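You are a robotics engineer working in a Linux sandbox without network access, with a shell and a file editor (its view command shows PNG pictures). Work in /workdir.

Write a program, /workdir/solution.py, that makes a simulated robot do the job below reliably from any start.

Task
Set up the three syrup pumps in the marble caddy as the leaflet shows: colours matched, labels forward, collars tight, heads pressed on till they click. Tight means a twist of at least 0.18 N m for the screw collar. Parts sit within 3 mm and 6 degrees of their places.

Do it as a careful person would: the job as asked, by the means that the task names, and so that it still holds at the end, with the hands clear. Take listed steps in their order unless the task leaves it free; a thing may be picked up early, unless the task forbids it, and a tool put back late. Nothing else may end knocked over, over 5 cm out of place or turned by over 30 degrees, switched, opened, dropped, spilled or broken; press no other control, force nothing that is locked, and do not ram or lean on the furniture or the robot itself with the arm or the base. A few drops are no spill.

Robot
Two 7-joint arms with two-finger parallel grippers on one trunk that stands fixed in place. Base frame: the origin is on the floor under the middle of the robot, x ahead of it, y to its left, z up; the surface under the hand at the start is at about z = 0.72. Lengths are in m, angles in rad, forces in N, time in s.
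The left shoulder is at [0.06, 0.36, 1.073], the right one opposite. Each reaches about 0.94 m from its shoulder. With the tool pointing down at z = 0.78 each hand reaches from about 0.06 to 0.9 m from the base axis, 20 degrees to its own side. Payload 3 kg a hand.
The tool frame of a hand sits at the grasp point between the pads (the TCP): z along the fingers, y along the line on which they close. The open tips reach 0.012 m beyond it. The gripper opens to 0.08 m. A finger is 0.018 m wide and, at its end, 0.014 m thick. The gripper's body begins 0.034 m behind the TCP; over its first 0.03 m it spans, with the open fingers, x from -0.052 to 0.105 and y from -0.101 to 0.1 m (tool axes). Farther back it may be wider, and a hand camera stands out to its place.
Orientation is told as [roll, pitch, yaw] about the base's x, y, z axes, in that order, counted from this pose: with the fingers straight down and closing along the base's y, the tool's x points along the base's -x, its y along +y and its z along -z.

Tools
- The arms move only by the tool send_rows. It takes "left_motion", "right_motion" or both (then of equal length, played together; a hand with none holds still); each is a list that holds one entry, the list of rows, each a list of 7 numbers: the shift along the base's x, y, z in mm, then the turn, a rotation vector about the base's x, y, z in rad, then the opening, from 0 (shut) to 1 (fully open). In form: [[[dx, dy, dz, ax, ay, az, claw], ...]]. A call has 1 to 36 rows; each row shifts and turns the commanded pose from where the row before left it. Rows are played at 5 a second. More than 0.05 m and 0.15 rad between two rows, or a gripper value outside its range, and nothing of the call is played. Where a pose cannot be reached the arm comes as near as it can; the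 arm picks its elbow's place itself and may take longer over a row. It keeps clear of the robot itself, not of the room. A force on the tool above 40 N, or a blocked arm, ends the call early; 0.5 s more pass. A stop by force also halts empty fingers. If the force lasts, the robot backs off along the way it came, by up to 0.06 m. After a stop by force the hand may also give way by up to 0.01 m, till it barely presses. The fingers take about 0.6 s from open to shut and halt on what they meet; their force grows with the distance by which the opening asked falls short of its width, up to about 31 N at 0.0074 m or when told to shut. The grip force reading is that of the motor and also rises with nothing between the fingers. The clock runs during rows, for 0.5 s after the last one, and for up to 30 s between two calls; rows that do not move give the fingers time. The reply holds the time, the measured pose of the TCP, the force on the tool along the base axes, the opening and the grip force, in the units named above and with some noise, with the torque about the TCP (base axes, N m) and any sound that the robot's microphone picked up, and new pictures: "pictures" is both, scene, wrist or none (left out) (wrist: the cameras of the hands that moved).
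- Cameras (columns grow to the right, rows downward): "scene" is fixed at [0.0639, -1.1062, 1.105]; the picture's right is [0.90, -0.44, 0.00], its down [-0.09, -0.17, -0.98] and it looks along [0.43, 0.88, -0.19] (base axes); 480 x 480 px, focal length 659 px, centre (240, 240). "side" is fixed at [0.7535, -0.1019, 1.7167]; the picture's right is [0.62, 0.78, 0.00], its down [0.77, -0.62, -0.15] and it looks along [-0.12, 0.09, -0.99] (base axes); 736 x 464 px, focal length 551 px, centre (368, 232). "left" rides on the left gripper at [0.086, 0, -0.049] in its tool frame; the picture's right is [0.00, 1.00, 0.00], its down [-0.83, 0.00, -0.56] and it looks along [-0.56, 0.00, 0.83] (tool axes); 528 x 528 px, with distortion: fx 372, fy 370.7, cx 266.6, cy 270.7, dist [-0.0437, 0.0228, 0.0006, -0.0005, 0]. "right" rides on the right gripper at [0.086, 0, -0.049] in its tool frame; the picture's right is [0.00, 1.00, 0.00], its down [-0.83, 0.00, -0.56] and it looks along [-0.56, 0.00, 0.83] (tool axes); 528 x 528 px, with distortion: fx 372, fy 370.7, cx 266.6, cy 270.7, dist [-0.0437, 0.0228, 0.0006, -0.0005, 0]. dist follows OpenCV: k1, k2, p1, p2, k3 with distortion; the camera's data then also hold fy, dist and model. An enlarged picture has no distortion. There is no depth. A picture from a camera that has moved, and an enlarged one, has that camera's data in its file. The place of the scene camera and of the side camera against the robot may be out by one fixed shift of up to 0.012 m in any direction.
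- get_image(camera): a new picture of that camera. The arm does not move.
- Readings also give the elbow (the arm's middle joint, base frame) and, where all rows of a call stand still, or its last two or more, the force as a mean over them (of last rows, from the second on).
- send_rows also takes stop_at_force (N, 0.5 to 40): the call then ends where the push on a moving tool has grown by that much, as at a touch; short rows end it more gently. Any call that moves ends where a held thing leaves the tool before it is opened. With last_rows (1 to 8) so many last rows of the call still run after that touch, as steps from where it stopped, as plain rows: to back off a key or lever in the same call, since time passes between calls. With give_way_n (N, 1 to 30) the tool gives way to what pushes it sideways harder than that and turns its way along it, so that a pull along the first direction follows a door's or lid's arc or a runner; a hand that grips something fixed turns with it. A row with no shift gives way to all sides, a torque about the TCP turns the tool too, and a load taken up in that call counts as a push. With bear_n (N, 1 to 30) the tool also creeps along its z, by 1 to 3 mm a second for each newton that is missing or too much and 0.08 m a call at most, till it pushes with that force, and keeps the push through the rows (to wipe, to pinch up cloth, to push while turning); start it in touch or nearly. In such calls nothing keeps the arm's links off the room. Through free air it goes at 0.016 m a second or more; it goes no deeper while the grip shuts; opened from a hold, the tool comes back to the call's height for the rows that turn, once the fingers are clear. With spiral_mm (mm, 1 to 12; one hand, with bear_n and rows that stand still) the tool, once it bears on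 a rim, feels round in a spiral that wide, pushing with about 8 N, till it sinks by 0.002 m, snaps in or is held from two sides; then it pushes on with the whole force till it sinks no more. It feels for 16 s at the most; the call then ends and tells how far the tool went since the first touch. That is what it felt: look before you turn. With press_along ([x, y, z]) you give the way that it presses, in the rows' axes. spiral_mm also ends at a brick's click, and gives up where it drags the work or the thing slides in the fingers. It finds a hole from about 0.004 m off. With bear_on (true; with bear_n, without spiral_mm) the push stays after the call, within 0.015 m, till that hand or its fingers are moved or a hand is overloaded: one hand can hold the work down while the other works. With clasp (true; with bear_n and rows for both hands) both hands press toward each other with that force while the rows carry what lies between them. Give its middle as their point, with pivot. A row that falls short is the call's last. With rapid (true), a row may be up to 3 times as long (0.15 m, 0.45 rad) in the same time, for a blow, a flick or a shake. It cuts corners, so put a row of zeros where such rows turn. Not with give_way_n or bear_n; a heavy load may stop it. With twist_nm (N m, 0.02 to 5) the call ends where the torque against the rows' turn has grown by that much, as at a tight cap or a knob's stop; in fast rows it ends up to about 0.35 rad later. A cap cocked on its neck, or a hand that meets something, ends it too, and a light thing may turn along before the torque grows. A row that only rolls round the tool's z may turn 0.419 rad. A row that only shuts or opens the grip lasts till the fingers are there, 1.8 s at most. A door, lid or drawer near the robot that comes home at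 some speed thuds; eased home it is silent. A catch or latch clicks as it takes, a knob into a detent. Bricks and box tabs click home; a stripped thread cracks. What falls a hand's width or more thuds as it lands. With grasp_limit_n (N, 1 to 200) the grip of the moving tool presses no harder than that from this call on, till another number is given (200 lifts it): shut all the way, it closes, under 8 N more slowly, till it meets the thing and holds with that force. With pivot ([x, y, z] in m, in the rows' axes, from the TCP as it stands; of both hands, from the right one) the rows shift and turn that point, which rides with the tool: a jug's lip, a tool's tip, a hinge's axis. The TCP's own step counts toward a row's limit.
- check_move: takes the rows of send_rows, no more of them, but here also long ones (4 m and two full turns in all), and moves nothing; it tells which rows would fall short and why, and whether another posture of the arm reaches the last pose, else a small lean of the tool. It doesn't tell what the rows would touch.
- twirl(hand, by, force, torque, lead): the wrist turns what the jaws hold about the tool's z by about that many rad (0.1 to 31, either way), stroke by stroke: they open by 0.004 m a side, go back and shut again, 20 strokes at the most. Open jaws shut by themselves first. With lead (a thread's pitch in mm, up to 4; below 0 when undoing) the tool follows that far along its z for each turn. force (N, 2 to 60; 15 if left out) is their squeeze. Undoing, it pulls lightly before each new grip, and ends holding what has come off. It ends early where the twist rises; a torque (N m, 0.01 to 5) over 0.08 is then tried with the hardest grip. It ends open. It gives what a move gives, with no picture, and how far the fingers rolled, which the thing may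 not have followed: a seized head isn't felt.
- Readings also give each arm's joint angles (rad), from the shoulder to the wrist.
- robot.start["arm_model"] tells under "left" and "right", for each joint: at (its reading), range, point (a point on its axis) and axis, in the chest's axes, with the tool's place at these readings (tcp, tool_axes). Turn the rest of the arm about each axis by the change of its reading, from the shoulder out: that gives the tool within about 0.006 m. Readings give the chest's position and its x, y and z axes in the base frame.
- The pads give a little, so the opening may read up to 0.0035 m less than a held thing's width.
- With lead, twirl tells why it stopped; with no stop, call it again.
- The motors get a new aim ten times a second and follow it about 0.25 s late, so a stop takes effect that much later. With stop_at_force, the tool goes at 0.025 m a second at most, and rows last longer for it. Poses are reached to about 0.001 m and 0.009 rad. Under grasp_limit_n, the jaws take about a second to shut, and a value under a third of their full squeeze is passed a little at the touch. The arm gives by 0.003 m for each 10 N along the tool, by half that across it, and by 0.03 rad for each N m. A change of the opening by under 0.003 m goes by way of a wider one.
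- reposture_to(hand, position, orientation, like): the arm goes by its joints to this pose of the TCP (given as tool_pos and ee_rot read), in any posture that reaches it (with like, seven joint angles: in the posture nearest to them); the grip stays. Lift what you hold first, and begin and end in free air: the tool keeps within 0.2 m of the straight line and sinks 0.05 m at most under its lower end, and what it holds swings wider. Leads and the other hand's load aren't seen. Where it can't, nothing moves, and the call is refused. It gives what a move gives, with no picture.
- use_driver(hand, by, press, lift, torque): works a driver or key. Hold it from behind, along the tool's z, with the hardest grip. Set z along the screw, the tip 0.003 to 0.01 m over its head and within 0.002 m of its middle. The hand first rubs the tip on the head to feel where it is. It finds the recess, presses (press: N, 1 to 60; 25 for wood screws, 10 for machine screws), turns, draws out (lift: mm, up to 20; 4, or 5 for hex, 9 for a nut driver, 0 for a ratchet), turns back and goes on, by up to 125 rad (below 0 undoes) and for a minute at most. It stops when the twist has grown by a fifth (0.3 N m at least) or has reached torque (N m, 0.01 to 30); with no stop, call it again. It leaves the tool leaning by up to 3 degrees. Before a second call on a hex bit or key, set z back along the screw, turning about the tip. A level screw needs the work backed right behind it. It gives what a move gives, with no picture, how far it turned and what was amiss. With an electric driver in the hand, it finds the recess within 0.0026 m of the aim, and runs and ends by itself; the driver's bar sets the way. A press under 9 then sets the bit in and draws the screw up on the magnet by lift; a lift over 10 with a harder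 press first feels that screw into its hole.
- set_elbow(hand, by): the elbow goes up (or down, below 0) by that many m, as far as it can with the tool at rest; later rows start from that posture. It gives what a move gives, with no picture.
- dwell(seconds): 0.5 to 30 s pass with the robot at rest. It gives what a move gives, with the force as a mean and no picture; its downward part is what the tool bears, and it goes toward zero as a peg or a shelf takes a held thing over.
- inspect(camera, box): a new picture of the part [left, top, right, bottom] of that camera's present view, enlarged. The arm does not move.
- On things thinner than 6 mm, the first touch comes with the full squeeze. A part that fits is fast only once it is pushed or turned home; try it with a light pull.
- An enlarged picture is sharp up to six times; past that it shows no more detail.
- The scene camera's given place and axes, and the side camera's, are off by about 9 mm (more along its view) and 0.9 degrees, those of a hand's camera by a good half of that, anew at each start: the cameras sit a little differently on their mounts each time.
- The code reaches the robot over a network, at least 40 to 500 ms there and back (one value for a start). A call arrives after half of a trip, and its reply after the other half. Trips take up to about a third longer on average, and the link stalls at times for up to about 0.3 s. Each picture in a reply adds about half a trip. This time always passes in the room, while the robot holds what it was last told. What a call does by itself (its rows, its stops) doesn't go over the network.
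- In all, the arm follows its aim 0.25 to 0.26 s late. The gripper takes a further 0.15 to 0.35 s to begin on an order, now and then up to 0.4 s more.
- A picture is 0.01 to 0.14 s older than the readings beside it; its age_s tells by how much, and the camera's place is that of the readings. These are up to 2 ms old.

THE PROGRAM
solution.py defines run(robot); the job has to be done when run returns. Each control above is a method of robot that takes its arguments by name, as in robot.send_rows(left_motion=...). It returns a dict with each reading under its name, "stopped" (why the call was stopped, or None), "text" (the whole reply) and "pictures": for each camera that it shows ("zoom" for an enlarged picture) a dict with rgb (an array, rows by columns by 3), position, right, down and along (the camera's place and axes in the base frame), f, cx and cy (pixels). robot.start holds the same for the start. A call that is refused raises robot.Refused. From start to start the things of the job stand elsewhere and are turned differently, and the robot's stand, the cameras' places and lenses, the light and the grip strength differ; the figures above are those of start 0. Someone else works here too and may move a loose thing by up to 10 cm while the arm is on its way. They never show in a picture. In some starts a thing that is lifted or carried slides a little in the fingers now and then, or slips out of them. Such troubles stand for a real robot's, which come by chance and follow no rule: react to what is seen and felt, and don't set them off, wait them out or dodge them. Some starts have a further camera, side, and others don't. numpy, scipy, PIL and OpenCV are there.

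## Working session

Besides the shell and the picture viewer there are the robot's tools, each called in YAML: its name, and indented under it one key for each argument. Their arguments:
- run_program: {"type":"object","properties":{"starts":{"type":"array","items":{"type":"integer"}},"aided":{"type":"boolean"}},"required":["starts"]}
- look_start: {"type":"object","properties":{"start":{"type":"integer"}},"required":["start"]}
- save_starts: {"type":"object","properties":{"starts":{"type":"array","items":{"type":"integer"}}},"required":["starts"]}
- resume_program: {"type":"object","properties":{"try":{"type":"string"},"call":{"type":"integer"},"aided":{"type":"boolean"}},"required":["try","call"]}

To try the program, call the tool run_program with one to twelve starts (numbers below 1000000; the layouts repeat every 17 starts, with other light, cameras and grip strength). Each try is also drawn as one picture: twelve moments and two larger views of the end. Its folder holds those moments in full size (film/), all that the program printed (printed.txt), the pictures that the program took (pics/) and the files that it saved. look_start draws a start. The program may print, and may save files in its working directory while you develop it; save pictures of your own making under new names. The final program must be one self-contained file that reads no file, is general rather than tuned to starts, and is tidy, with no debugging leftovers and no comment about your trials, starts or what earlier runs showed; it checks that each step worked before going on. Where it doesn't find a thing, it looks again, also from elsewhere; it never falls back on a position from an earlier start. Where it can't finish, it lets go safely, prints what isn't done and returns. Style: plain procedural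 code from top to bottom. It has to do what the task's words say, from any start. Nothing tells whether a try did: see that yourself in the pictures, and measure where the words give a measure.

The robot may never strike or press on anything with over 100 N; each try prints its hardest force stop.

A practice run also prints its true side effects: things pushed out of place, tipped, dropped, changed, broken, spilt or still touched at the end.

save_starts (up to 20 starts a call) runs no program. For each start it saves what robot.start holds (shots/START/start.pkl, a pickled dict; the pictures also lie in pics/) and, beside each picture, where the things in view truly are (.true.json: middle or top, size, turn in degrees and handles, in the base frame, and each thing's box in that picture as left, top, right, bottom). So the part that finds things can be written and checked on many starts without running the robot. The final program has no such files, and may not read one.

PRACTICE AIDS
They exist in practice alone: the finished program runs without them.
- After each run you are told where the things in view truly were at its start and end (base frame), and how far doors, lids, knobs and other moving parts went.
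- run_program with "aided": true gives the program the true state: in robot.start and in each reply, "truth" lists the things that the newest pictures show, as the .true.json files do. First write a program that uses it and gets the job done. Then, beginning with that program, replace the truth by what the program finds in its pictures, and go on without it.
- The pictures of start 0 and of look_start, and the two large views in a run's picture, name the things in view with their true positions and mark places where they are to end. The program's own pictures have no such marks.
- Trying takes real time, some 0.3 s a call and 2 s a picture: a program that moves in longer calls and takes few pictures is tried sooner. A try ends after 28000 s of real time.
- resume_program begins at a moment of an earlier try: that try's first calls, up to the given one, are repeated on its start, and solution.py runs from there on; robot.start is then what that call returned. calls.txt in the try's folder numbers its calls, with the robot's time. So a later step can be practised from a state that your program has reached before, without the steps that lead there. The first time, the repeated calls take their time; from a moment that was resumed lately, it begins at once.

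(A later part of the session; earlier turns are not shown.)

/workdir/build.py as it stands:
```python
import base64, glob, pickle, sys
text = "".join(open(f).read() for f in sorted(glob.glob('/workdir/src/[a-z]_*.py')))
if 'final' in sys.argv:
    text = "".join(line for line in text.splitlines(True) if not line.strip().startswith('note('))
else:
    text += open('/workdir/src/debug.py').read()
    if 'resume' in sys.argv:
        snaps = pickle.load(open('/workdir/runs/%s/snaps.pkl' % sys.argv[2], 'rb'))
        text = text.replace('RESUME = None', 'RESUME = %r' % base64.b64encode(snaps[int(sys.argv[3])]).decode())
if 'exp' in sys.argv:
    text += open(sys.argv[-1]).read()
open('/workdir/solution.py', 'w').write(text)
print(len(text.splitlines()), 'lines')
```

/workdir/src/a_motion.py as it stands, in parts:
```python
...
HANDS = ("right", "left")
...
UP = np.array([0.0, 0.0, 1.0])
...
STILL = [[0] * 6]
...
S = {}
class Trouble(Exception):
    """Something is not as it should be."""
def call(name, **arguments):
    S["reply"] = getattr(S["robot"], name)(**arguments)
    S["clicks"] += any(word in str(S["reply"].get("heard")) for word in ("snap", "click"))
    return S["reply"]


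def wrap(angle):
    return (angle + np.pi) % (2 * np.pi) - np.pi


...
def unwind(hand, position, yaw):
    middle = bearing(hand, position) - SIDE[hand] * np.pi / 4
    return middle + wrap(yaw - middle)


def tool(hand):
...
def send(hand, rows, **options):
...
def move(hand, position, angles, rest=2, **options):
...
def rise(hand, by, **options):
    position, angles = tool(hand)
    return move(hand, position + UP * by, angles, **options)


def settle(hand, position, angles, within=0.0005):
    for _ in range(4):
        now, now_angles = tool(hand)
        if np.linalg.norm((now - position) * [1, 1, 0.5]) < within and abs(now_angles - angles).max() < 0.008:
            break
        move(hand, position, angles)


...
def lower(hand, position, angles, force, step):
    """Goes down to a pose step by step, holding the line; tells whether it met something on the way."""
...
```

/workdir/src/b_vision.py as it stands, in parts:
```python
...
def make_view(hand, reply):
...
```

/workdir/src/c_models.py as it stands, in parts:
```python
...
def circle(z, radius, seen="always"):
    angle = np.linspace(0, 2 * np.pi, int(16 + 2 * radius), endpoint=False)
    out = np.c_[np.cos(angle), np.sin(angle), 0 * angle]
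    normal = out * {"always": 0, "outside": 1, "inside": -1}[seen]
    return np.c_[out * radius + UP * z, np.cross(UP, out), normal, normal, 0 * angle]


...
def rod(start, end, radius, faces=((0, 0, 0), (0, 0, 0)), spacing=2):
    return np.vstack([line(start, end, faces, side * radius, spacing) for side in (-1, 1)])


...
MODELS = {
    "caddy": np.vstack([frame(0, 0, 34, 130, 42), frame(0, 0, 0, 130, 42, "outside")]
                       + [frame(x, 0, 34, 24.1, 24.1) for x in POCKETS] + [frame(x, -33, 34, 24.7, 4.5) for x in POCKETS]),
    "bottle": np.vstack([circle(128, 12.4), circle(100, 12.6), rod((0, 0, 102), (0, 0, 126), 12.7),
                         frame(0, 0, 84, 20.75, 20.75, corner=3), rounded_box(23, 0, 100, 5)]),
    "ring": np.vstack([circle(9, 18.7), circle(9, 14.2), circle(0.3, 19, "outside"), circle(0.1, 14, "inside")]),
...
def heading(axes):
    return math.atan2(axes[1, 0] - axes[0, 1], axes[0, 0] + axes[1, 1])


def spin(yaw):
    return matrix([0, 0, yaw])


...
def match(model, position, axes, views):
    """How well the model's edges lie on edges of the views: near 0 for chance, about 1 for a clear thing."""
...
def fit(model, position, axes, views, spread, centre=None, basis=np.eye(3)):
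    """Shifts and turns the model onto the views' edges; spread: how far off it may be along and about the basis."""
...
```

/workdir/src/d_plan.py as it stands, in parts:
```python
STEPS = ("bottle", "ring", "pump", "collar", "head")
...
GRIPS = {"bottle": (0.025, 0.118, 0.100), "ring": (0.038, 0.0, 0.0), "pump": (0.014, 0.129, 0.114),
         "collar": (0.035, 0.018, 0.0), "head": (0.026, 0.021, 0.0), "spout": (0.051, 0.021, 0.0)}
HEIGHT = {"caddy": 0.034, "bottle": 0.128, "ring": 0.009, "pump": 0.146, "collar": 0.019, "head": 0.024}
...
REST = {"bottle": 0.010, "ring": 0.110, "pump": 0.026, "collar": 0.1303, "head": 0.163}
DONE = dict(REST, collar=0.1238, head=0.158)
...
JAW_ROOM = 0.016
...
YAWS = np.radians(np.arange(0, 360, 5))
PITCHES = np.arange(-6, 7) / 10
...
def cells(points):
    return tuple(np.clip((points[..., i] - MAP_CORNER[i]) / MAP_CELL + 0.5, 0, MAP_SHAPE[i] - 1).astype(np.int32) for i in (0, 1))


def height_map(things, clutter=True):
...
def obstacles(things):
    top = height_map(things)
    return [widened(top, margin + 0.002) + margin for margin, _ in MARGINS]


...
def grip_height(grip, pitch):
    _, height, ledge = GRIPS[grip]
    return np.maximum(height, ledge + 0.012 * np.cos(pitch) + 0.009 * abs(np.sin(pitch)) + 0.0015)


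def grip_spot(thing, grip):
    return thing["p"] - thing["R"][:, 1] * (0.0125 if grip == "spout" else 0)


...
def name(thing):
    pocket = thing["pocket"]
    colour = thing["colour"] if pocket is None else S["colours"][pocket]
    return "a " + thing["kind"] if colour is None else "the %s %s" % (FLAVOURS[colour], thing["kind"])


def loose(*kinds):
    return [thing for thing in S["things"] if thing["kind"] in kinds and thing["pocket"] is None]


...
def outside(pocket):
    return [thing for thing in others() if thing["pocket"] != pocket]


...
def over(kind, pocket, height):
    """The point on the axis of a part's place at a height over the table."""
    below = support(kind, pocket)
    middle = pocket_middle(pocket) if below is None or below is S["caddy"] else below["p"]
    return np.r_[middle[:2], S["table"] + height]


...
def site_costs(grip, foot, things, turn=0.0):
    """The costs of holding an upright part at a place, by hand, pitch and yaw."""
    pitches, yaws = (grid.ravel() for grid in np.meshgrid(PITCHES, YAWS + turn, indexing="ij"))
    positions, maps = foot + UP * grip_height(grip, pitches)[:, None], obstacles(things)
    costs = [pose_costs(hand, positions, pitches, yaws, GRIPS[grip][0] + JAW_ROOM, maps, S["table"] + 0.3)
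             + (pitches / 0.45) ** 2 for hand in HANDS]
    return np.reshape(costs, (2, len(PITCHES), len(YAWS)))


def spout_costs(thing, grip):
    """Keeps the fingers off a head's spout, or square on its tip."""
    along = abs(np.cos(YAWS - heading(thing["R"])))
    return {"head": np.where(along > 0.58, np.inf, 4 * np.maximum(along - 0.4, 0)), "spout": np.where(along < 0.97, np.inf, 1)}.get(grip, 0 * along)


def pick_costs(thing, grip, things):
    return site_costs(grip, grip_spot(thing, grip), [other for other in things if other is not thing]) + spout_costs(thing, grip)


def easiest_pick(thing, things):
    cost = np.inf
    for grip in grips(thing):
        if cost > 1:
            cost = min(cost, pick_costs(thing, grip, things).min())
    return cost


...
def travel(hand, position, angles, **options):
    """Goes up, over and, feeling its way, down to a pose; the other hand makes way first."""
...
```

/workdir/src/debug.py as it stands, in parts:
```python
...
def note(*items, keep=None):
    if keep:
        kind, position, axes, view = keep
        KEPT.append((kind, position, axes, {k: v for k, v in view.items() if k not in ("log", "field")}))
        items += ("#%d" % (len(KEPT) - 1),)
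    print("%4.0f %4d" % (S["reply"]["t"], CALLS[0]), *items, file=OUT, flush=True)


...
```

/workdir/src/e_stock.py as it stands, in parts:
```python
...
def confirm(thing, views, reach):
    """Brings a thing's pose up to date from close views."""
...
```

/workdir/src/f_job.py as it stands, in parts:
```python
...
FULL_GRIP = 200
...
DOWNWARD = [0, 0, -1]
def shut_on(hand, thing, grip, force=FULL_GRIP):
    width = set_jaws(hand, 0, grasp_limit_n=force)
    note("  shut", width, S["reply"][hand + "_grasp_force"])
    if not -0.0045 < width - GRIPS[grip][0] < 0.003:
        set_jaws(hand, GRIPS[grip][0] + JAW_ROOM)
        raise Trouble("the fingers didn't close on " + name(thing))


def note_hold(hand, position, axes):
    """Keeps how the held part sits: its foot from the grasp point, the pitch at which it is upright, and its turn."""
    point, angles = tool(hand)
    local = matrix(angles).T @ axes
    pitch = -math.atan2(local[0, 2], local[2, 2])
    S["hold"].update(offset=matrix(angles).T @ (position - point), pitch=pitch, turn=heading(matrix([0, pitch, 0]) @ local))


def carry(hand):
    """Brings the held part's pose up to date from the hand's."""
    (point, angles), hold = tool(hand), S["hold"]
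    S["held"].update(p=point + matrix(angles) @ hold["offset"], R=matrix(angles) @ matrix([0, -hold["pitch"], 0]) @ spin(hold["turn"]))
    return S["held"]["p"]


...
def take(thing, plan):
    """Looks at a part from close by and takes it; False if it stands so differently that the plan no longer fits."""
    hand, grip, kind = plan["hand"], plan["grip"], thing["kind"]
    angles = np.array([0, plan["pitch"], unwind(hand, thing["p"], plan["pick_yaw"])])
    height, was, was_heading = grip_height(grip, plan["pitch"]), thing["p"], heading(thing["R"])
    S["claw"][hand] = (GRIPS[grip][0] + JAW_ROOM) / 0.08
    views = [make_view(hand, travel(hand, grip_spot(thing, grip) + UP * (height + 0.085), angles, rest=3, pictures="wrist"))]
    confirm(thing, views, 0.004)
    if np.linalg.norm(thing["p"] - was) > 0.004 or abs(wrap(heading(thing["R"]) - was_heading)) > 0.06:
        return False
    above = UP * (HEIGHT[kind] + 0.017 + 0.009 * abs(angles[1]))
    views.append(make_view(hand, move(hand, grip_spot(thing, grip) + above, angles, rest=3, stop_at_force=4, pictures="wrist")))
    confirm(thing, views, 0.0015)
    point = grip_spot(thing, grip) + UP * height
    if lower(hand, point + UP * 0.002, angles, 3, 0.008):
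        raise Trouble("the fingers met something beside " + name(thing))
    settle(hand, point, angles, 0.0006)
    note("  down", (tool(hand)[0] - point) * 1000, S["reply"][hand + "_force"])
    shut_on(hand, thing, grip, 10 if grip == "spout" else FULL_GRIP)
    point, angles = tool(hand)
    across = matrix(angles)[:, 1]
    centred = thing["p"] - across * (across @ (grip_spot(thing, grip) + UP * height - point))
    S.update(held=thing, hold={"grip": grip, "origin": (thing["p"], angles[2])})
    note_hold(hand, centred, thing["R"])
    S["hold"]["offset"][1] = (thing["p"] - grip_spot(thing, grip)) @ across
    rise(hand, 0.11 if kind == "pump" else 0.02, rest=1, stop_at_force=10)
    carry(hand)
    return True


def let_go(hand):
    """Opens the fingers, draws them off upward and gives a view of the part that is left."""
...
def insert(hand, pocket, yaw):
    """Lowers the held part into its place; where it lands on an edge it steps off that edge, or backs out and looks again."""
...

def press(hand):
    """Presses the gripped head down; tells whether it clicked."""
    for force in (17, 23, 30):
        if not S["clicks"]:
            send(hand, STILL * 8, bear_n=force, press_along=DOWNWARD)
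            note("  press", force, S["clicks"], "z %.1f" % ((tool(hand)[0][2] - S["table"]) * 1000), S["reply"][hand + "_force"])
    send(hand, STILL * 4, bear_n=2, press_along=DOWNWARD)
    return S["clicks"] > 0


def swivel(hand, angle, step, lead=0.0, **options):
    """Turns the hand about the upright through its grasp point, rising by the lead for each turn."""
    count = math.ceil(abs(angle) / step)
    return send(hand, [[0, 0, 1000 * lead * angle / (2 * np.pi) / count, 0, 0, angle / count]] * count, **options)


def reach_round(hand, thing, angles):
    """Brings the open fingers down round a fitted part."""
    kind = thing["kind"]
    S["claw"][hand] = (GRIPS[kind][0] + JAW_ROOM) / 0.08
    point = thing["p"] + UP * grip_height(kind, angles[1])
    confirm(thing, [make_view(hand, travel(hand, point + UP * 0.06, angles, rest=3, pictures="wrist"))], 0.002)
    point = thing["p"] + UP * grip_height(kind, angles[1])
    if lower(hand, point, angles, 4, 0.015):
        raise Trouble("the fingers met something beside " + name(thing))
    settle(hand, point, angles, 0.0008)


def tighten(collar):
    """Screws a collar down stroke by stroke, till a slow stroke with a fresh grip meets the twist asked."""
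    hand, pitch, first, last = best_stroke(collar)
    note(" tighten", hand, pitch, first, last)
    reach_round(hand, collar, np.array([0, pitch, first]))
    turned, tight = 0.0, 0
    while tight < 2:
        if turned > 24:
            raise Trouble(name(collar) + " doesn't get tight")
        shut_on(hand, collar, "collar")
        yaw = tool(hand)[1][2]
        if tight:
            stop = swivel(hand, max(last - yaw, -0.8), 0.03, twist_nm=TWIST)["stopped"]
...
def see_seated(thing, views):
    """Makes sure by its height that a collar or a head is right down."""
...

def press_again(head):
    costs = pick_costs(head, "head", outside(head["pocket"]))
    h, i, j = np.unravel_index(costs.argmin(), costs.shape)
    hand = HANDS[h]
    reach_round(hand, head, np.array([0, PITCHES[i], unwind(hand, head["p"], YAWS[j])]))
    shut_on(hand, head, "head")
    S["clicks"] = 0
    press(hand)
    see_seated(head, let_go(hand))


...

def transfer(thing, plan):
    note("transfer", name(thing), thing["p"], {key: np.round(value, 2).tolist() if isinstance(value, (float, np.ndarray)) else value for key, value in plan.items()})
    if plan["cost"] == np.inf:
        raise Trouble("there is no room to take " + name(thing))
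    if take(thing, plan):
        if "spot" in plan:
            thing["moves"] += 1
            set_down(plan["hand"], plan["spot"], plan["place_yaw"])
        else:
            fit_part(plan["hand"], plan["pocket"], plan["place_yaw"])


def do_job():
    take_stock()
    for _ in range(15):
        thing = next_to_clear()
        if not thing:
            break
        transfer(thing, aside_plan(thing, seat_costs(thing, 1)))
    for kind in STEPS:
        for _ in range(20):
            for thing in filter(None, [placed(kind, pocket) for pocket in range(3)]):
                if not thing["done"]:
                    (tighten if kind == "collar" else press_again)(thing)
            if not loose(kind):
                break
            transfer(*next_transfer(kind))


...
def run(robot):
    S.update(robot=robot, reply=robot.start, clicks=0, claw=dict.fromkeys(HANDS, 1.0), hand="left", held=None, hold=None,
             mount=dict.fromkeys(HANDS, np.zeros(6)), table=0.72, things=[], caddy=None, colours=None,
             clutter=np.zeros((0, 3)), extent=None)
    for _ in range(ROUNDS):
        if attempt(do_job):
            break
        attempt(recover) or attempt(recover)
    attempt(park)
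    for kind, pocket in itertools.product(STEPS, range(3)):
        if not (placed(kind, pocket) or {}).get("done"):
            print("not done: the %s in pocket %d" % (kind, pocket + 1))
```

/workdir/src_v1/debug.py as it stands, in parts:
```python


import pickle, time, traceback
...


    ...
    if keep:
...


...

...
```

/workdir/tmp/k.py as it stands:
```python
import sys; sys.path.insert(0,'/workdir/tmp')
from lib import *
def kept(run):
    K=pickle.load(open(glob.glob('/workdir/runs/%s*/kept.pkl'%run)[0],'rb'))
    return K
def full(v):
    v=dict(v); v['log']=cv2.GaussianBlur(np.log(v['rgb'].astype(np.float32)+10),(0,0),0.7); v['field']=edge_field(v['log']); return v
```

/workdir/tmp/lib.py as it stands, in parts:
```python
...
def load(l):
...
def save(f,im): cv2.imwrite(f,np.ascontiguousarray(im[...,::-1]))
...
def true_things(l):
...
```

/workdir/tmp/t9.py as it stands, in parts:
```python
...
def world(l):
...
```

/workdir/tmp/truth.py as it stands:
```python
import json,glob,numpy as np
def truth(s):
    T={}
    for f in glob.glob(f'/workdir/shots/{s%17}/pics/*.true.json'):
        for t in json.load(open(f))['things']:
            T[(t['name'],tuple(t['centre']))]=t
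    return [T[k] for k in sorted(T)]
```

View /workdir/tmp/a.png

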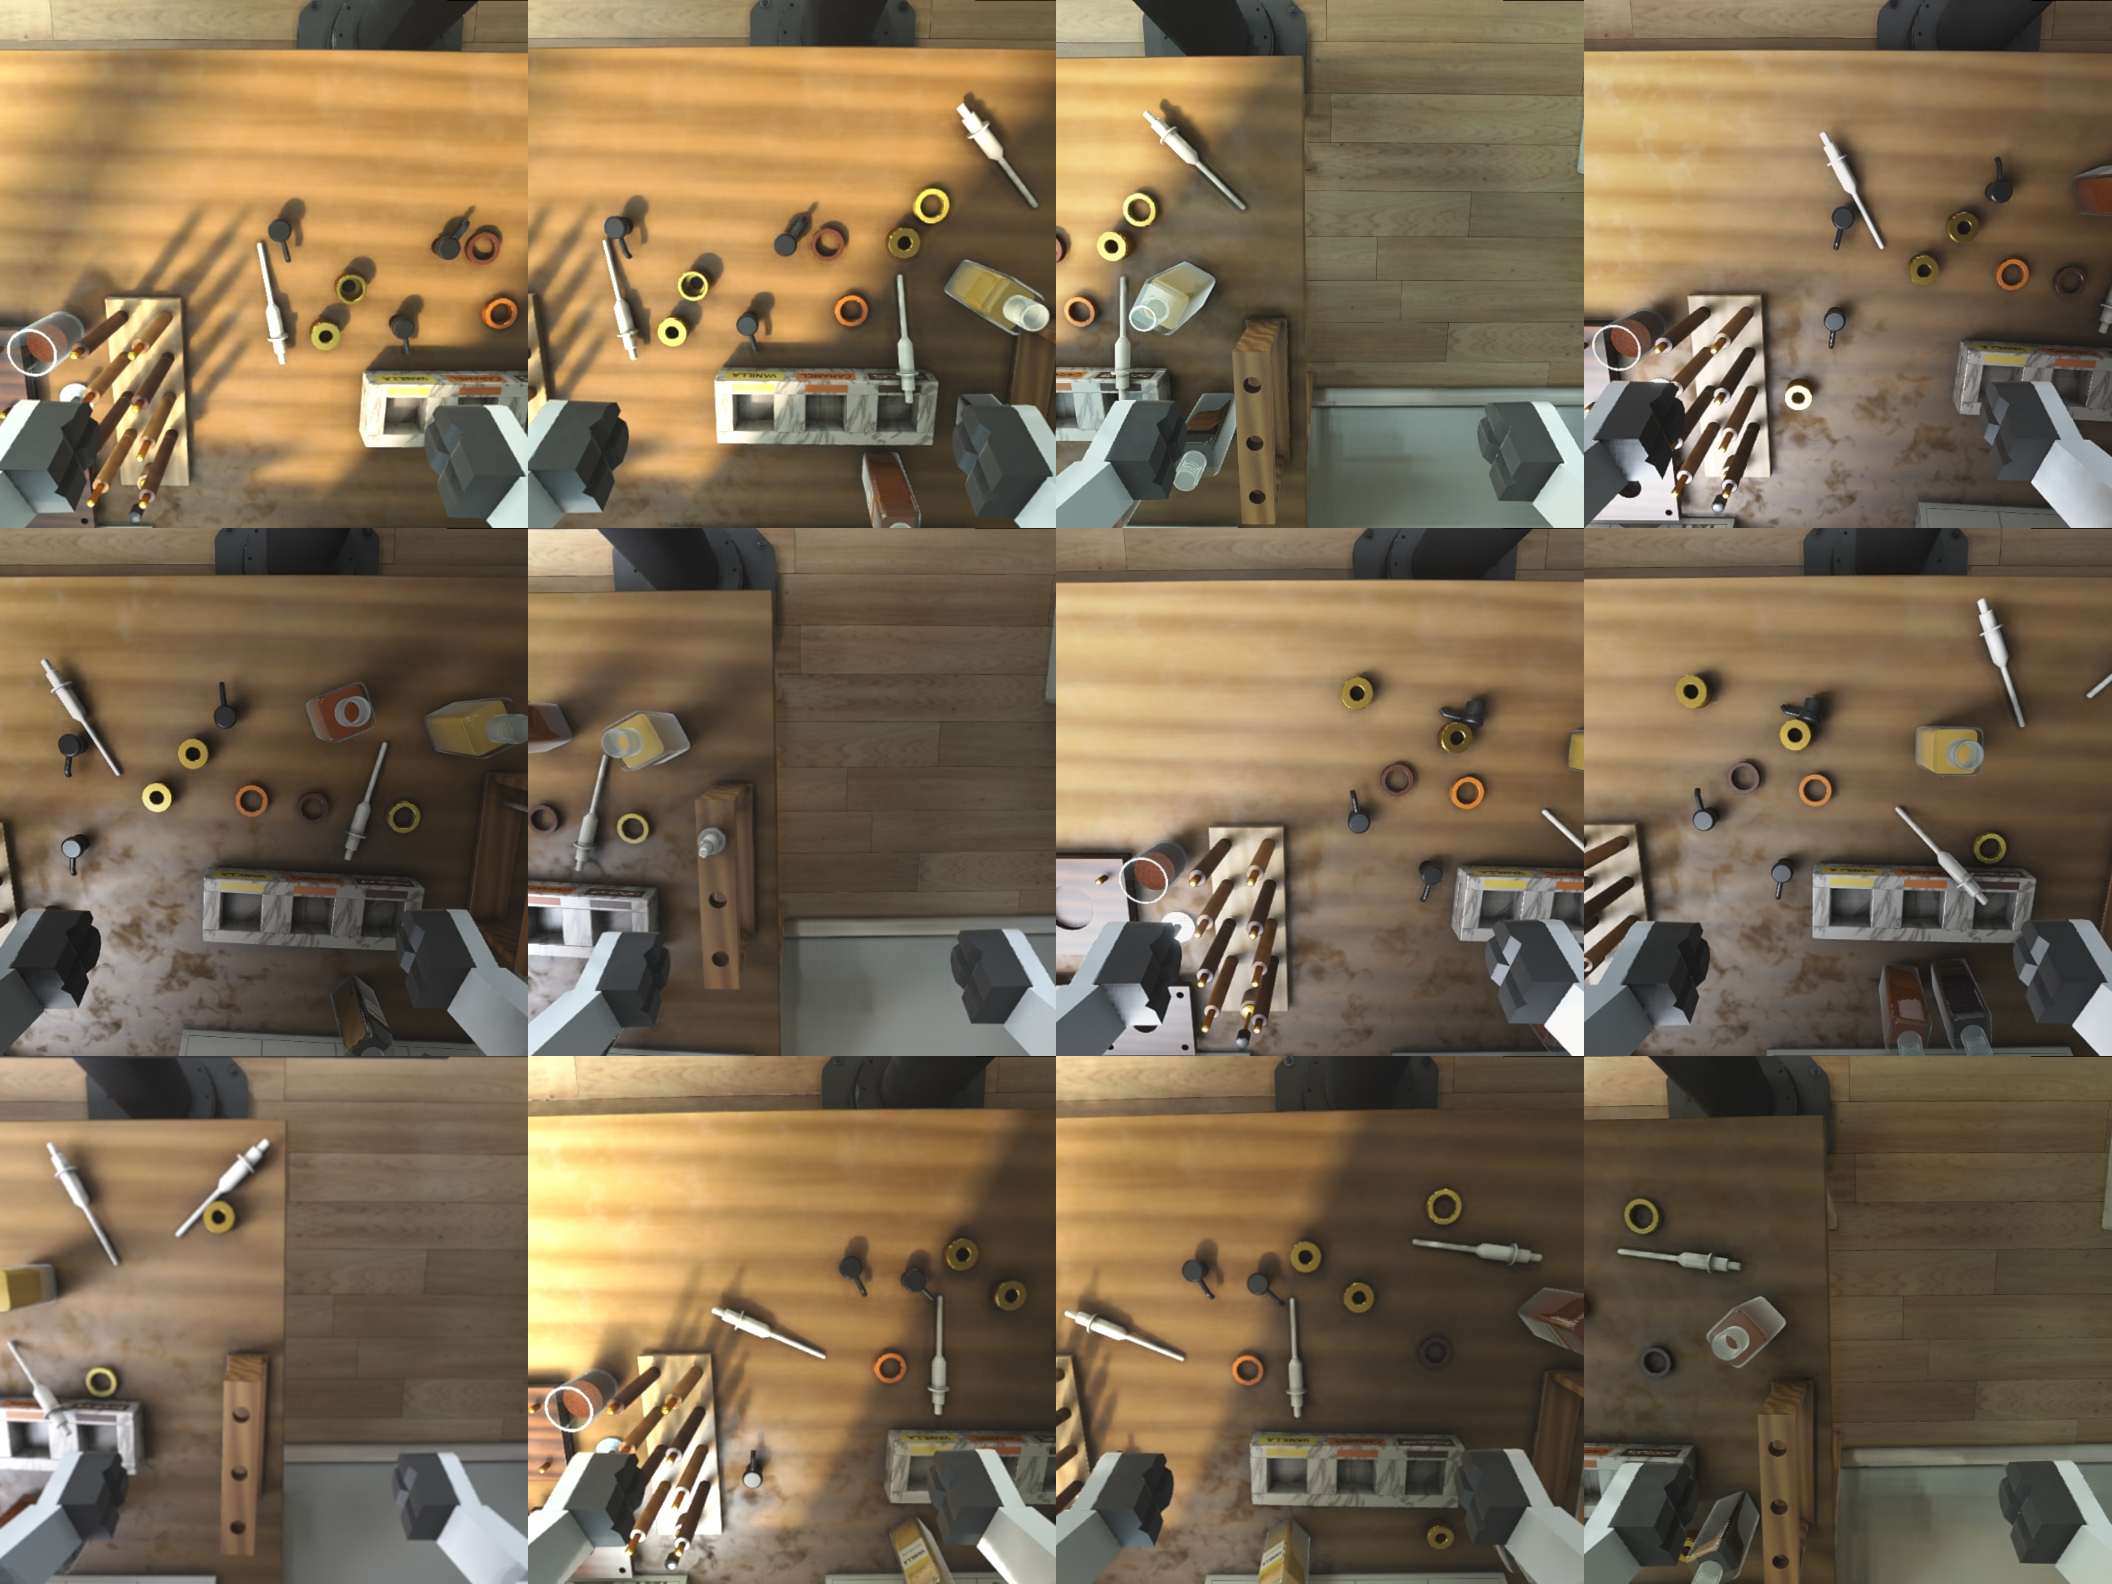

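```bash
cd /workdir/tmp && export OMP_NUM_THREADS=1 OPENBLAS_NUM_THREADS=1; cat > t36.py <<'E'
from t9 import *
rows=[]
for l in range(17):
    world(l); fixed=loose('caddy','pump'); c=S['caddy']
    top=height_map(fixed); dt=[cv2.distanceTransform((top<0.72+h).astype(np.uint8),cv2.DIST_L2,5)*2 for h in (0.025,0.07)]
    o=''
    for t in loose('ring','collar','head','bottle'):
        cost=easiest_pick(t,fixed); d=[x[cells(t['p'])] for x in dt]
        rows.append((l,STEPS.index(t['kind']),*(t['p']-c['p'])[:2],*t['p'][:2],*d,cost))
        if cost>2.5: o+=' %s(%.2f,%.2f d%.0f/%.0f c%.1f)'%(t['kind'][0],*t['p'][:2],*d,cost)
    print(l,c['p'][:2],o,flush=True)
R=np.array(rows); np.save('rows.npy',R)
for k in (0,1,3,4):
    r=R[R[:,1]==k]; print(STEPS[k],r[:,2:8].min(0),r[:,2:8].max(0),np.sort(r[:,6])[:5],np.sort(r[:,7])[:5])
E
python t36.py
```

```text
0 [ 0.66 -0.06] 
1 [0.7  0.09]  r(0.83,0.02 d72/90 c3.1) r(0.85,0.11 d33/72 c2.7)
2 [0.65 0.1 ] 
3 [ 0.8  -0.01]  c(0.90,-0.29 d105/111 c4.8)
4 [ 0.62 -0.03]  h(0.68,-0.32 d48/48 c6.0) h(0.81,-0.23 d35/55 c3.0)
5 [ 0.67 -0.06]  h(0.68,-0.36 d54/54 c5.2)
6 [ 0.69 -0.07]  b(0.82,0.12 d46/62 c2.5)
7 [ 0.68 -0.02] 
8 [ 0.63 -0.03] 
9 [ 0.54 -0.03]  r(0.83,0.00 d60/94 c3.2)
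10 [ 0.66 -0.06]  c(0.82,0.12 d65/65 c3.8)
11 [ 0.68 -0.07]  r(0.66,0.12 d54/54 c4.4)
12 [0.66 0.02] 
13 [0.7  0.05]  h(0.67,-0.32 d46/46 c3.4) h(0.87,-0.25 d29/35 c6.5)
14 [ 0.66 -0.06] 
15 [ 0.62 -0.01] 
16 [ 0.64 -0.08] 
bottle [-0.31 -0.15  0.39 -0.17 40.79 40.79] [  0.3    0.23   0.84   0.31 190.   333.5 ] [40.79 41.18 42.79 44.   45.19] [40.79 46.   54.39 54.76 54.79]
ring [-0.27 -0.3   0.38 -0.33 33.18 54.39] [  0.29   0.24   0.85   0.34 174.   300.96] [33.18 43.15 51.97 52.   52.  ] [54.39 56.76 58.   64.79 65.91]
collar [-0.28 -0.33  0.42 -0.35 33.56 62.36] [  0.31   0.18   0.9    0.19 196.   294.3 ] [33.56 39.15 42.   43.97 44.  ] [62.36 65.15 68.   91.88 92.  ]
head [-0.27 -0.37  0.37 -0.36 12.79 34.76] [  0.26   0.08   0.87   0.05 200.   314.55] [12.79 29.16 34.   35.15 40.75] [34.76 46.36 47.97 54.36 54.79]
```

```bash
cd /workdir/tmp && export OMP_NUM_THREADS=1 OPENBLAS_NUM_THREADS=1; cat > t37.py <<'E'
from t9 import *
import lib
rng=np.random.default_rng(int(sys.argv[1])); out=[]
lib.PITCHES=np.arange(-10,11)/10; P=lib.PITCHES
for l in range(int(sys.argv[1]),17,2):
    world(l); fixed=loose('caddy','pump'); c=S['caddy']
    top=height_map(fixed); dt=[cv2.distanceTransform((top<0.72+h).astype(np.uint8),cv2.DIST_L2,5)*2 for h in (0.025,0.07)]
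    lo,hi=S['extent']
    n=0;tot=0
    while n<16:
        p=np.r_[rng.uniform([0.38,lo[1]-0.01],[hi[0]+0.01,hi[1]]),0.72]
        if dt[0][cells(p)]<30 or dt[1][cells(p)]<42: continue
        tot+=1
        if dt[1][cells(p)]>110 and p[0]<0.8: continue
        n+=1
        for kind in ('ring','head'):
            c_=site_costs(kind,p,fixed)
            out.append((l,kind,p,dt[1][cells(p)],c_))
    print(l,tot,flush=True)
pickle.dump(out,open('rand%s.pkl'%sys.argv[1],'wb'))
E
python t37.py 0 > o1.txt & python t37.py 1 > o2.txt; wait; cat o1.txt o2.txt | awk '{s+=$2} END{print s}'; cat > t38.py <<'E'
from lib import *
D=sum([pickle.load(open('rand%d.pkl'%i,'rb')) for i in (0,1)],[]); P=np.arange(-10,11)/10
for lim in (0.6,0.8,1.0):
    m=abs(P)<=lim+1e-6
    r=np.array([c[:,m].min() for l,k,p,d,c in D if k=='ring']); print(lim,'ring',len(r),'inf',np.isinf(r).sum(),'>6',(r>6).sum())
    for a1,a2 in ((0.58,2),(0.58,0.97),(0.77,0.97),(0.86,0.97),(0.86,0.93),(2,2)):
        r=[]
        for l,k,p,d,c in D:
            if k=='head':
                for h in np.radians(np.arange(2,180,15)):
                    al=abs(np.cos(YAWS-h)); r.append(c[:,m][:,:,(al<=a1)|(al>=a2)].min())
        r=np.array(r); print('   head',a1,a2,'inf %.1f >6 %.1f'%(np.isinf(r).sum()/12,(r>6).sum()/12))
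print([(l,k,p[:2].round(2).tolist(),int(d)) for l,k,p,d,c in D if np.isinf(c.min())])
E
python t38.py
```

```text
854
0.6 ring 272 inf 18 >6 20
   head 0.58 2 inf 43.5 >6 45.1
   head 0.58 0.97 inf 19.8 >6 21.2
   head 0.77 0.97 inf 15.0 >6 16.7
   head 0.86 0.97 inf 13.2 >6 15.0
   head 0.86 0.93 inf 12.5 >6 14.4
   head 2 2 inf 12.0 >6 14.0
0.8 ring 272 inf 17 >6 19
   head 0.58 2 inf 39.9 >6 43.8
   head 0.58 0.97 inf 16.5 >6 19.7
   head 0.77 0.97 inf 12.0 >6 15.0
   head 0.86 0.97 inf 10.7 >6 13.2
   head 0.86 0.93 inf 10.2 >6 12.5
   head 2 2 inf 10.0 >6 12.0
1.0 ring 272 inf 17 >6 19
   head 0.58 2 inf 39.9 >6 43.8
   head 0.58 0.97 inf 16.5 >6 19.7
   head 0.77 0.97 inf 12.0 >6 15.0
   head 0.86 0.97 inf 10.7 >6 13.2
   head 0.86 0.93 inf 10.2 >6 12.5
   head 2 2 inf 10.0 >6 12.0
[(2, 'ring', [0.69, 0.27], 72), (4, 'ring', [0.75, 0.15], 75), (6, 'ring', [0.81, 0.15], 43), (6, 'head', [0.81, 0.15], 43), (6, 'ring', [0.83, -0.07], 98), (12, 'ring', [0.56, 0.17], 46), (12, 'head', [0.56, 0.17], 46), (12, 'ring', [0.54, 0.17], 42), (1, 'ring', [0.69, 0.25], 50), (1, 'head', [0.69, 0.25], 50), (1, 'ring', [0.62, 0.22], 60), (1, 'head', [0.62, 0.22], 60), (3, 'ring', [0.91, -0.19], 42), (3, 'head', [0.91, -0.19], 42), (3, 'ring', [0.88, -0.34], 60), (3, 'head', [0.88, -0.34], 60), (7, 'ring', [0.6, 0.19], 42), (7, 'ring', [0.66, 0.17], 52), (11, 'ring', [0.7, 0.14], 47), (11, 'head', [0.7, 0.14], 47), (13, 'ring', [0.76, 0.13], 88), (13, 'head', [0.76, 0.13], 88), (13, 'ring', [0.81, 0.23], 56), (13, 'head', [0.81, 0.23], 56), (13, 'ring', [0.56, 0.16], 44), (15, 'ring', [0.81, -0.11], 67), (15, 'head', [0.81, -0.11], 67)]
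```

```bash
cd /workdir/tmp && export OMP_NUM_THREADS=1 OPENBLAS_NUM_THREADS=1; cat > t39.py <<'E'
from k import *
from scipy.optimize import minimize
D=[]
for d in sorted(glob.glob('/workdir/runs/02[46]_start*')):
    l=int(d.split('start')[1])%17; T=[t for t in true_things(l) if t['kind']=='head']
    for i,(kind,p,R,v) in enumerate(pickle.load(open(d+'/kept.pkl','rb'))):
        if kind=='head' and v['width']>0.035:
            t=min(T,key=lambda t:np.linalg.norm(t['p']-p)); ok=p[2]<0.73 and np.linalg.norm(t['p']-p)<0.003 and abs(wrap(t['yaw']-heading(R)))<0.2
            if ok or p[2]>0.8:
                v=full(v); v.pop('log'); D.append((d[-2:],i,p,R,v,t if ok else None))
print(len(D))
def nozzle(q): return rod((0,-q[0],q[1]),(0,-q[2],q[3]),q[4],spacing=1.5)
def sc(m): return np.mean([match(m,p,R,[v]) for _,_,p,R,v,_ in D[::2]])
r=minimize(lambda q:-sc(rod((0,-31.5,q[0]),(0,-35.5,q[1]),q[2],spacing=1)),[18,13,2.8],method='Nelder-Mead',options=dict(initial_simplex=np.array([18,13,2.8])+np.vstack([np.zeros(3),np.diag([2,2,0.4])]),maxfev=120)); print(r.x,r.fun)
r=minimize(lambda q:-sc(rod((0,-15,q[0]),(0,-29,q[1]),q[2],spacing=2)),[19.4,19.4,2.9],method='Nelder-Mead',options=dict(initial_simplex=np.array([19.4,19.4,2.9])+np.vstack([np.zeros(3),np.diag([1,1,0.4])]),maxfev=120)); print(r.x,r.fun)
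pickle.dump(D,open('heads.pkl','wb'))
E
python t39.py; SIZE=500 COLS=3 python t22.py 024_start62 104 105 109 r026_start78 111 112 117
```

```text
123
[16.61 15.72  3.16] -1.0275561437281002
[19.63 19.28  2.98] -1.2777913791117683
```

View /workdir/tmp/a.png

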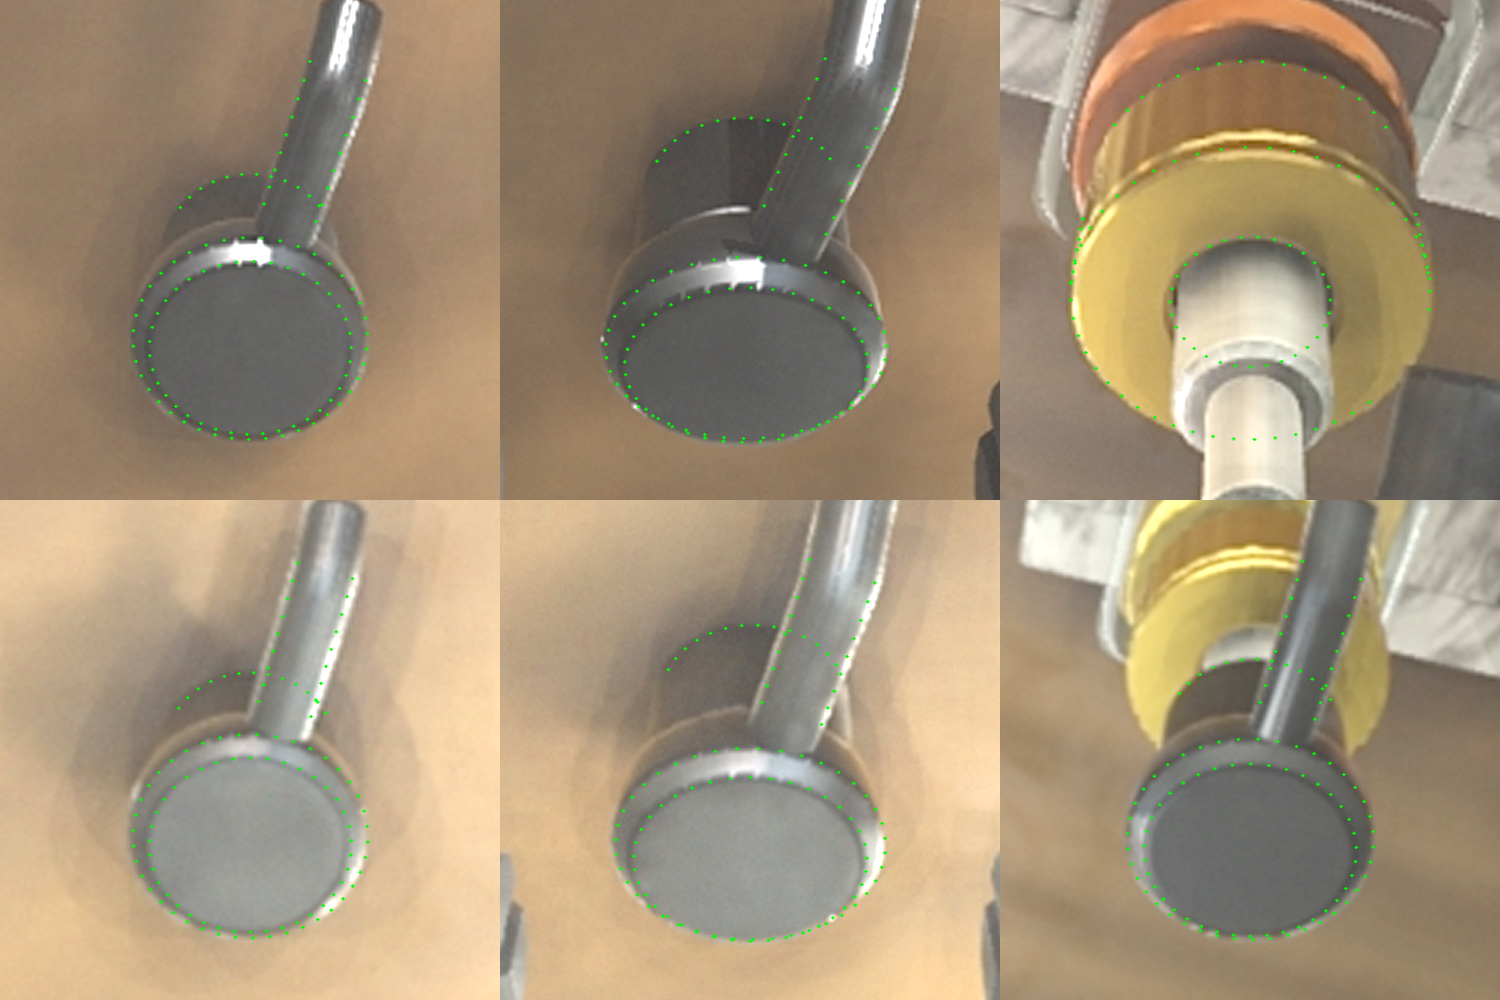

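```bash
cd /workdir/tmp && export OMP_NUM_THREADS=1 OPENBLAS_NUM_THREADS=1; cat > t40.py <<'E'
from k import *
from scipy.optimize import minimize
D=pickle.load(open('heads.pkl','rb'))
def sc(m): return np.mean([match(m,p,R,[v]) for _,_,p,R,v,_ in D[::2]])
for a,b in ((32,35),(33,37),(34,39)):
    r=minimize(lambda q:-sc(rod((0,-a,q[0]),(0,-b,q[1]),2.9,spacing=1)),[18,14],method='Nelder-Mead',options=dict(initial_simplex=np.array([18,14])+np.vstack([np.zeros(2),np.diag([1.5,1.5])]),maxfev=60)); print(a,b,r.x,r.fun)
base=np.vstack([circle(24, 11), circle(22.3, 12.9), circle(0, 10.5, "outside")])
M={'old':MODELS['head'],
 'noz':np.vstack([base,rod((0,-15,19.4),(0,-30,19.4),2.9),rod((0,-31,18.6),(0,-37,14.4),2.9)]),
 'noz1':np.vstack([base,rod((0,-16,19.4),(0,-30,19.4),2.9,spacing=1.2),rod((0,-31,18.6),(0,-37,14.4),2.9,spacing=1.2)])}
rng=np.random.default_rng(0)
for n,m in M.items():
    for off,reach in ((0,0.0015),(0.1,0.002),(0.1,0.004)):
        E=[]
        for _,_,p,R,v,t in D:
            if t is None: continue
            fits=[fit(m,p,spin(t['yaw']+off*rng.choice([-1,1])),[v],[reach*s,reach*s,0,0,0,35*reach]) for s in (0.4,1)]
            f=max(fits,key=lambda f:f[2]); E.append((np.degrees(wrap(heading(f[1])-t['yaw'])),f[2]))
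        E=np.array(E); print(n,off,reach,'rms %.2f max'%np.sqrt((E[:,0]**2).mean()),np.sort(abs(E[:,0]))[-4:],'score %.2f min %.2f'%(E[:,1].mean(),E[:,1].min()))
E
python t40.py
```

```text
32 35 [16.05 15.37] -1.0032838592598288
33 37 [15.33 14.64] -0.9305781837295631
34 39 [14.83 13.69] -0.6866145364969537
old 0 0.0015 rms 1.03 max [2.1  2.23 2.69 2.77] score 1.15 min 0.27
old 0.1 0.002 rms 1.65 max [2.6  2.64 6.28 9.53] score 1.15 min 0.27
old 0.1 0.004 rms 2.26 max [ 3.08  4.77  9.66 14.81] score 1.15 min 0.31
noz 0 0.0015 rms 1.13 max [2.3  2.34 2.55 5.42] score 1.15 min 0.26
noz 0.1 0.002 rms 1.80 max [2.82 4.91 8.2  9.36] score 1.15 min 0.25
noz 0.1 0.004 rms 2.23 max [ 3.14  4.94 11.54 12.93] score 1.15 min 0.34
noz1 0 0.0015 rms 1.25 max [2.22 2.42 4.61 6.  ] score 1.16 min 0.26
noz1 0.1 0.002 rms 1.31 max [2.41 2.94 4.51 6.21] score 1.16 min 0.22
noz1 0.1 0.004 rms 1.88 max [ 2.4   3.06  4.83 13.42] score 1.16 min 0.33
```

```bash
cd /workdir && python - <<'E'
p='src/d_plan.py'; s=open(p).read()
def rep(a,b):
    global s
    assert s.count(a)==1,(s.count(a),a)
    s=s.replace(a,b)
rep('''def grip_spot(thing, grip):
    return thing["p"] - thing["R"][:, 1] * (0.0125 if grip == "spout" else 0)
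''','''def grip_spot(thing, grip, yaw):
    """The point under the grasp point; a head is taken off its middle where the pads' edges would meet its spout."""
    spout, ahead = -thing["R"][:, 1], np.stack([np.cos(yaw), np.sin(yaw), 0 * yaw], -1)
    if grip == "head":
        slant = (ahead @ spout)[..., None]
        return thing["p"] - ahead * np.sign(slant) * np.interp(abs(slant), (0.5, 0.78), (0.0055, 0))
    return thing["p"] + spout * (0.0125 if grip == "spout" else 0)
''')
rep('''    positions, maps = foot + UP * grip_height(grip, pitches)[:, None], obstacles(things)
''','''    positions = np.resize(foot, (len(yaws), 3)) + UP * grip_height(grip, pitches)[:, None]
    maps = obstacles(things)
''')
rep('''    return {"head": np.where(along > 0.58, np.inf, 4 * np.maximum(along - 0.4, 0)), "spout": np.where(along < 0.97, np.inf, 1)}.get(grip, 0 * along)
''','''    return {"head": np.where(along > 0.84, np.inf, 4 * np.maximum(along - 0.5, 0)),
            "spout": np.where(along < 0.97, np.inf, 2)}.get(grip, 0 * along)
''')
rep('''site_costs(grip, grip_spot(thing, grip), [other''','''site_costs(grip, grip_spot(thing, grip, YAWS), [other''')
open(p,'w').write(s)

p='src/f_job.py'; s=open(p).read()
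s=s.replace('grip_spot(thing, grip)','grip_spot(thing, grip, angles[2])')
i=s.index('def press(hand)'); j=s.index('def swivel')
s=s[:i]+s[j:]
i=s.index('def press_again'); j=s.index('def transfer')
s=s[:i]+'''def press(hand):
    """Presses the gripped head down, harder and harder, till it clicks."""
    for force in (17, 23, 30):
        heard = str(send(hand, STILL * 8, bear_n=force, press_along=DOWNWARD).get("heard"))
        note("  press", force, heard, "z %.1f" % ((tool(hand)[0][2] - S["table"]) * 1000), S["reply"][hand + "_force"])
        if "snap" in heard or "click" in heard:
            break
    send(hand, STILL * 4, bear_n=2, press_along=DOWNWARD)


def askew(head):
    return wrap(heading(head["R"]) - heading(S["caddy"]["R"]))


def press_on(head):
    """Takes a head that sits on its stem square to its spout, turns the spout to the front and presses the head home."""
    costs = site_costs("head", head["p"], outside(head["pocket"])) + 6 * np.cos(YAWS - heading(head["R"])) ** 2
    costs[HANDS.index(S["hand"] or "right")] -= 1
    h, i, j = np.unravel_index(costs.argmin(), costs.shape)
    if costs.min() == np.inf:
        raise Trouble("there is no room to press " + name(head))
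    hand = HANDS[h]
    for limit in np.radians((3, 4, 5.5)):
        reach_round(hand, head, np.array([0, PITCHES[i], unwind(hand, head["p"], YAWS[j])]))
        shut_on(hand, head, "head")
        yaw = tool(hand)[1][2]
        swivel(hand, -askew(head), 0.03, twist_nm=0.12)
        head["R"] = spin(tool(hand)[1][2] - yaw) @ head["R"]
        note("  turned %.1f" % np.degrees(tool(hand)[1][2] - yaw), S["reply"]["stopped"])
        if head["p"][2] > S["table"] + DONE["head"] + 0.002:
            press(hand)
        see_seated(head, let_go(hand))
        note("  askew %.1f" % np.degrees(askew(head)))
        if abs(askew(head)) < limit:
            return
    raise Trouble(name(head) + " doesn't face forward")


def fit_part(hand, pocket, yaw):
    thing = S["held"]
    kind = thing["kind"]
    insert(hand, pocket, yaw)
    thing.update(pocket=pocket, done=kind not in ("collar", "head"))
    views = let_go(hand)
    thing["p"][2] = S["table"] + REST[kind]
    confirm(thing, views, 0.002)
    note("  placed", (thing["p"] - over(kind, pocket, 0))[:2] * 1000, "%.1f" % np.degrees(askew(thing)))


'''+s[j:]
rep('''    confirm(thing, views, 0.0015)
    thing["done"] = True
''','''    confirm(thing, views, 0.0015)
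''')
rep('''(tighten if kind == "collar" else press_again)(thing)
''','''(tighten if kind == "collar" else press_on)(thing)
                    thing["done"] = True
''')
rep("clicks=0, ","")
rep("    count = math.ceil(abs(angle) / step)\n","    count = max(math.ceil(abs(angle) / step), 1)\n")
open(p,'w').write(s)
p='src/a_motion.py'; s=open(p).read()
rep('''    S["clicks"] += any(word in str(S["reply"].get("heard")) for word in ("snap", "click"))
''','')
open(p,'w').write(s)
E
grep -n "clicks\|grip_spot" src/*.py | cut -c1-190; sed -n '/^def take/,/^def let_go/p' src/f_job.py
```

```text
src/d_plan.py:132:def grip_spot(thing, grip, yaw):
src/d_plan.py:205:    return site_costs(grip, grip_spot(thing, grip, YAWS), [other for other in things if other is not thing]) + spout_costs(thing, grip)
src/f_job.py:73:    views = [make_view(hand, travel(hand, grip_spot(thing, grip, angles[2]) + UP * (height + 0.085), angles, rest=3, pictures="wrist"))]
src/f_job.py:78:    views.append(make_view(hand, move(hand, grip_spot(thing, grip, angles[2]) + above, angles, rest=3, stop_at_force=4, pictures="wrist")))
src/f_job.py:80:    point = grip_spot(thing, grip, angles[2]) + UP * height
src/f_job.py:88:    centred = thing["p"] - across * (across @ (grip_spot(thing, grip, angles[2]) + UP * height - point))
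src/f_job.py:91:    S["hold"]["offset"][1] = (thing["p"] - grip_spot(thing, grip, angles[2])) @ across
src/f_job.py:240:    """Presses the gripped head down, harder and harder, till it clicks."""
def take(thing, plan):
    """Looks at a part from close by and takes it; False if it stands so differently that the plan no longer fits."""
    hand, grip, kind = plan["hand"], plan["grip"], thing["kind"]
    angles = np.array([0, plan["pitch"], unwind(hand, thing["p"], plan["pick_yaw"])])
    height, was, was_heading = grip_height(grip, plan["pitch"]), thing["p"], heading(thing["R"])
    S["claw"][hand] = (GRIPS[grip][0] + JAW_ROOM) / 0.08
    views = [make_view(hand, travel(hand, grip_spot(thing, grip, angles[2]) + UP * (height + 0.085), angles, rest=3, pictures="wrist"))]
    confirm(thing, views, 0.004)
    if np.linalg.norm(thing["p"] - was) > 0.004 or abs(wrap(heading(thing["R"]) - was_heading)) > 0.06:
        return False
    above = UP * (HEIGHT[kind] + 0.017 + 0.009 * abs(angles[1]))
    views.append(make_view(hand, move(hand, grip_spot(thing, grip, angles[2]) + above, angles, rest=3, stop_at_force=4, pictures="wrist")))
    confirm(thing, views, 0.0015)
    point = grip_spot(thing, grip, angles[2]) + UP * height
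    if lower(hand, point + UP * 0.002, angles, 3, 0.008):
        raise Trouble("the fingers met something beside " + name(thing))
    settle(hand, point, angles, 0.0006)
    note("  down", (tool(hand)[0] - point) * 1000, S["reply"][hand + "_force"])
    shut_on(hand, thing, grip, 10 if grip == "spout" else FULL_GRIP)
    point, angles = tool(hand)
    across = matrix(angles)[:, 1]
    centred = thing["p"] - across * (across @ (grip_spot(thing, grip, angles[2]) + UP * height - point))
    S.update(held=thing, hold={"grip": grip, "origin": (thing["p"], angles[2])})
    note_hold(hand, centred, thing["R"])
    S["hold"]["offset"][1] = (thing["p"] - grip_spot(thing, grip, angles[2])) @ across
    rise(hand, 0.11 if kind == "pump" else 0.02, rest=1, stop_at_force=10)
    carry(hand)
    return True


def let_go(hand):
```

```bash
cd /workdir && python - <<'E'
p='src/f_job.py'; s=open(p).read()
i=s.index('def take('); j=s.index('def let_go')
s=s[:i]+'''def take(thing, plan):
    """Looks at a part from close by and takes it; False if it stands so differently that the plan no longer fits."""
    hand, grip, kind = plan["hand"], plan["grip"], thing["kind"]
    pitch, yaw = plan["pitch"], unwind(hand, thing["p"], plan["pick_yaw"])
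    angles, height, was, was_heading = np.array([0, pitch, yaw]), grip_height(grip, pitch), thing["p"], heading(thing["R"])
    S["claw"][hand] = (GRIPS[grip][0] + JAW_ROOM) / 0.08
    above = grip_spot(thing, grip, yaw) + UP * (height + 0.085)
    views = [make_view(hand, travel(hand, above, angles, rest=3, pictures="wrist"))]
    confirm(thing, views, 0.004)
    if np.linalg.norm(thing["p"] - was) > 0.004 or abs(wrap(heading(thing["R"]) - was_heading)) > 0.06:
        return False
    above = grip_spot(thing, grip, yaw) + UP * (HEIGHT[kind] + 0.017 + 0.009 * abs(pitch))
    views.append(make_view(hand, move(hand, above, angles, rest=3, stop_at_force=4, pictures="wrist")))
    confirm(thing, views, 0.0015)
    point = grip_spot(thing, grip, yaw) + UP * height
    if lower(hand, point + UP * 0.002, angles, 3, 0.008):
        raise Trouble("the fingers met something beside " + name(thing))
    settle(hand, point, angles, 0.0006)
    note("  down", (tool(hand)[0] - point) * 1000, S["reply"][hand + "_force"])
    shut_on(hand, thing, grip, 10 if grip == "spout" else FULL_GRIP)
    S.update(held=thing, hold={"grip": grip, "origin": (thing["p"], yaw)})
    note_hold(hand, thing["p"], thing["R"])
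    S["hold"]["offset"][1] = (thing["p"] - point) @ spin(yaw)[:, 1]
    rise(hand, 0.11 if kind == "pump" else 0.02, rest=1, stop_at_force=10)
    carry(hand)
    return True


'''+s[j:]
open(p,'w').write(s)
E
python build.py resume 026_start55 671
```

```text
1544 lines
```

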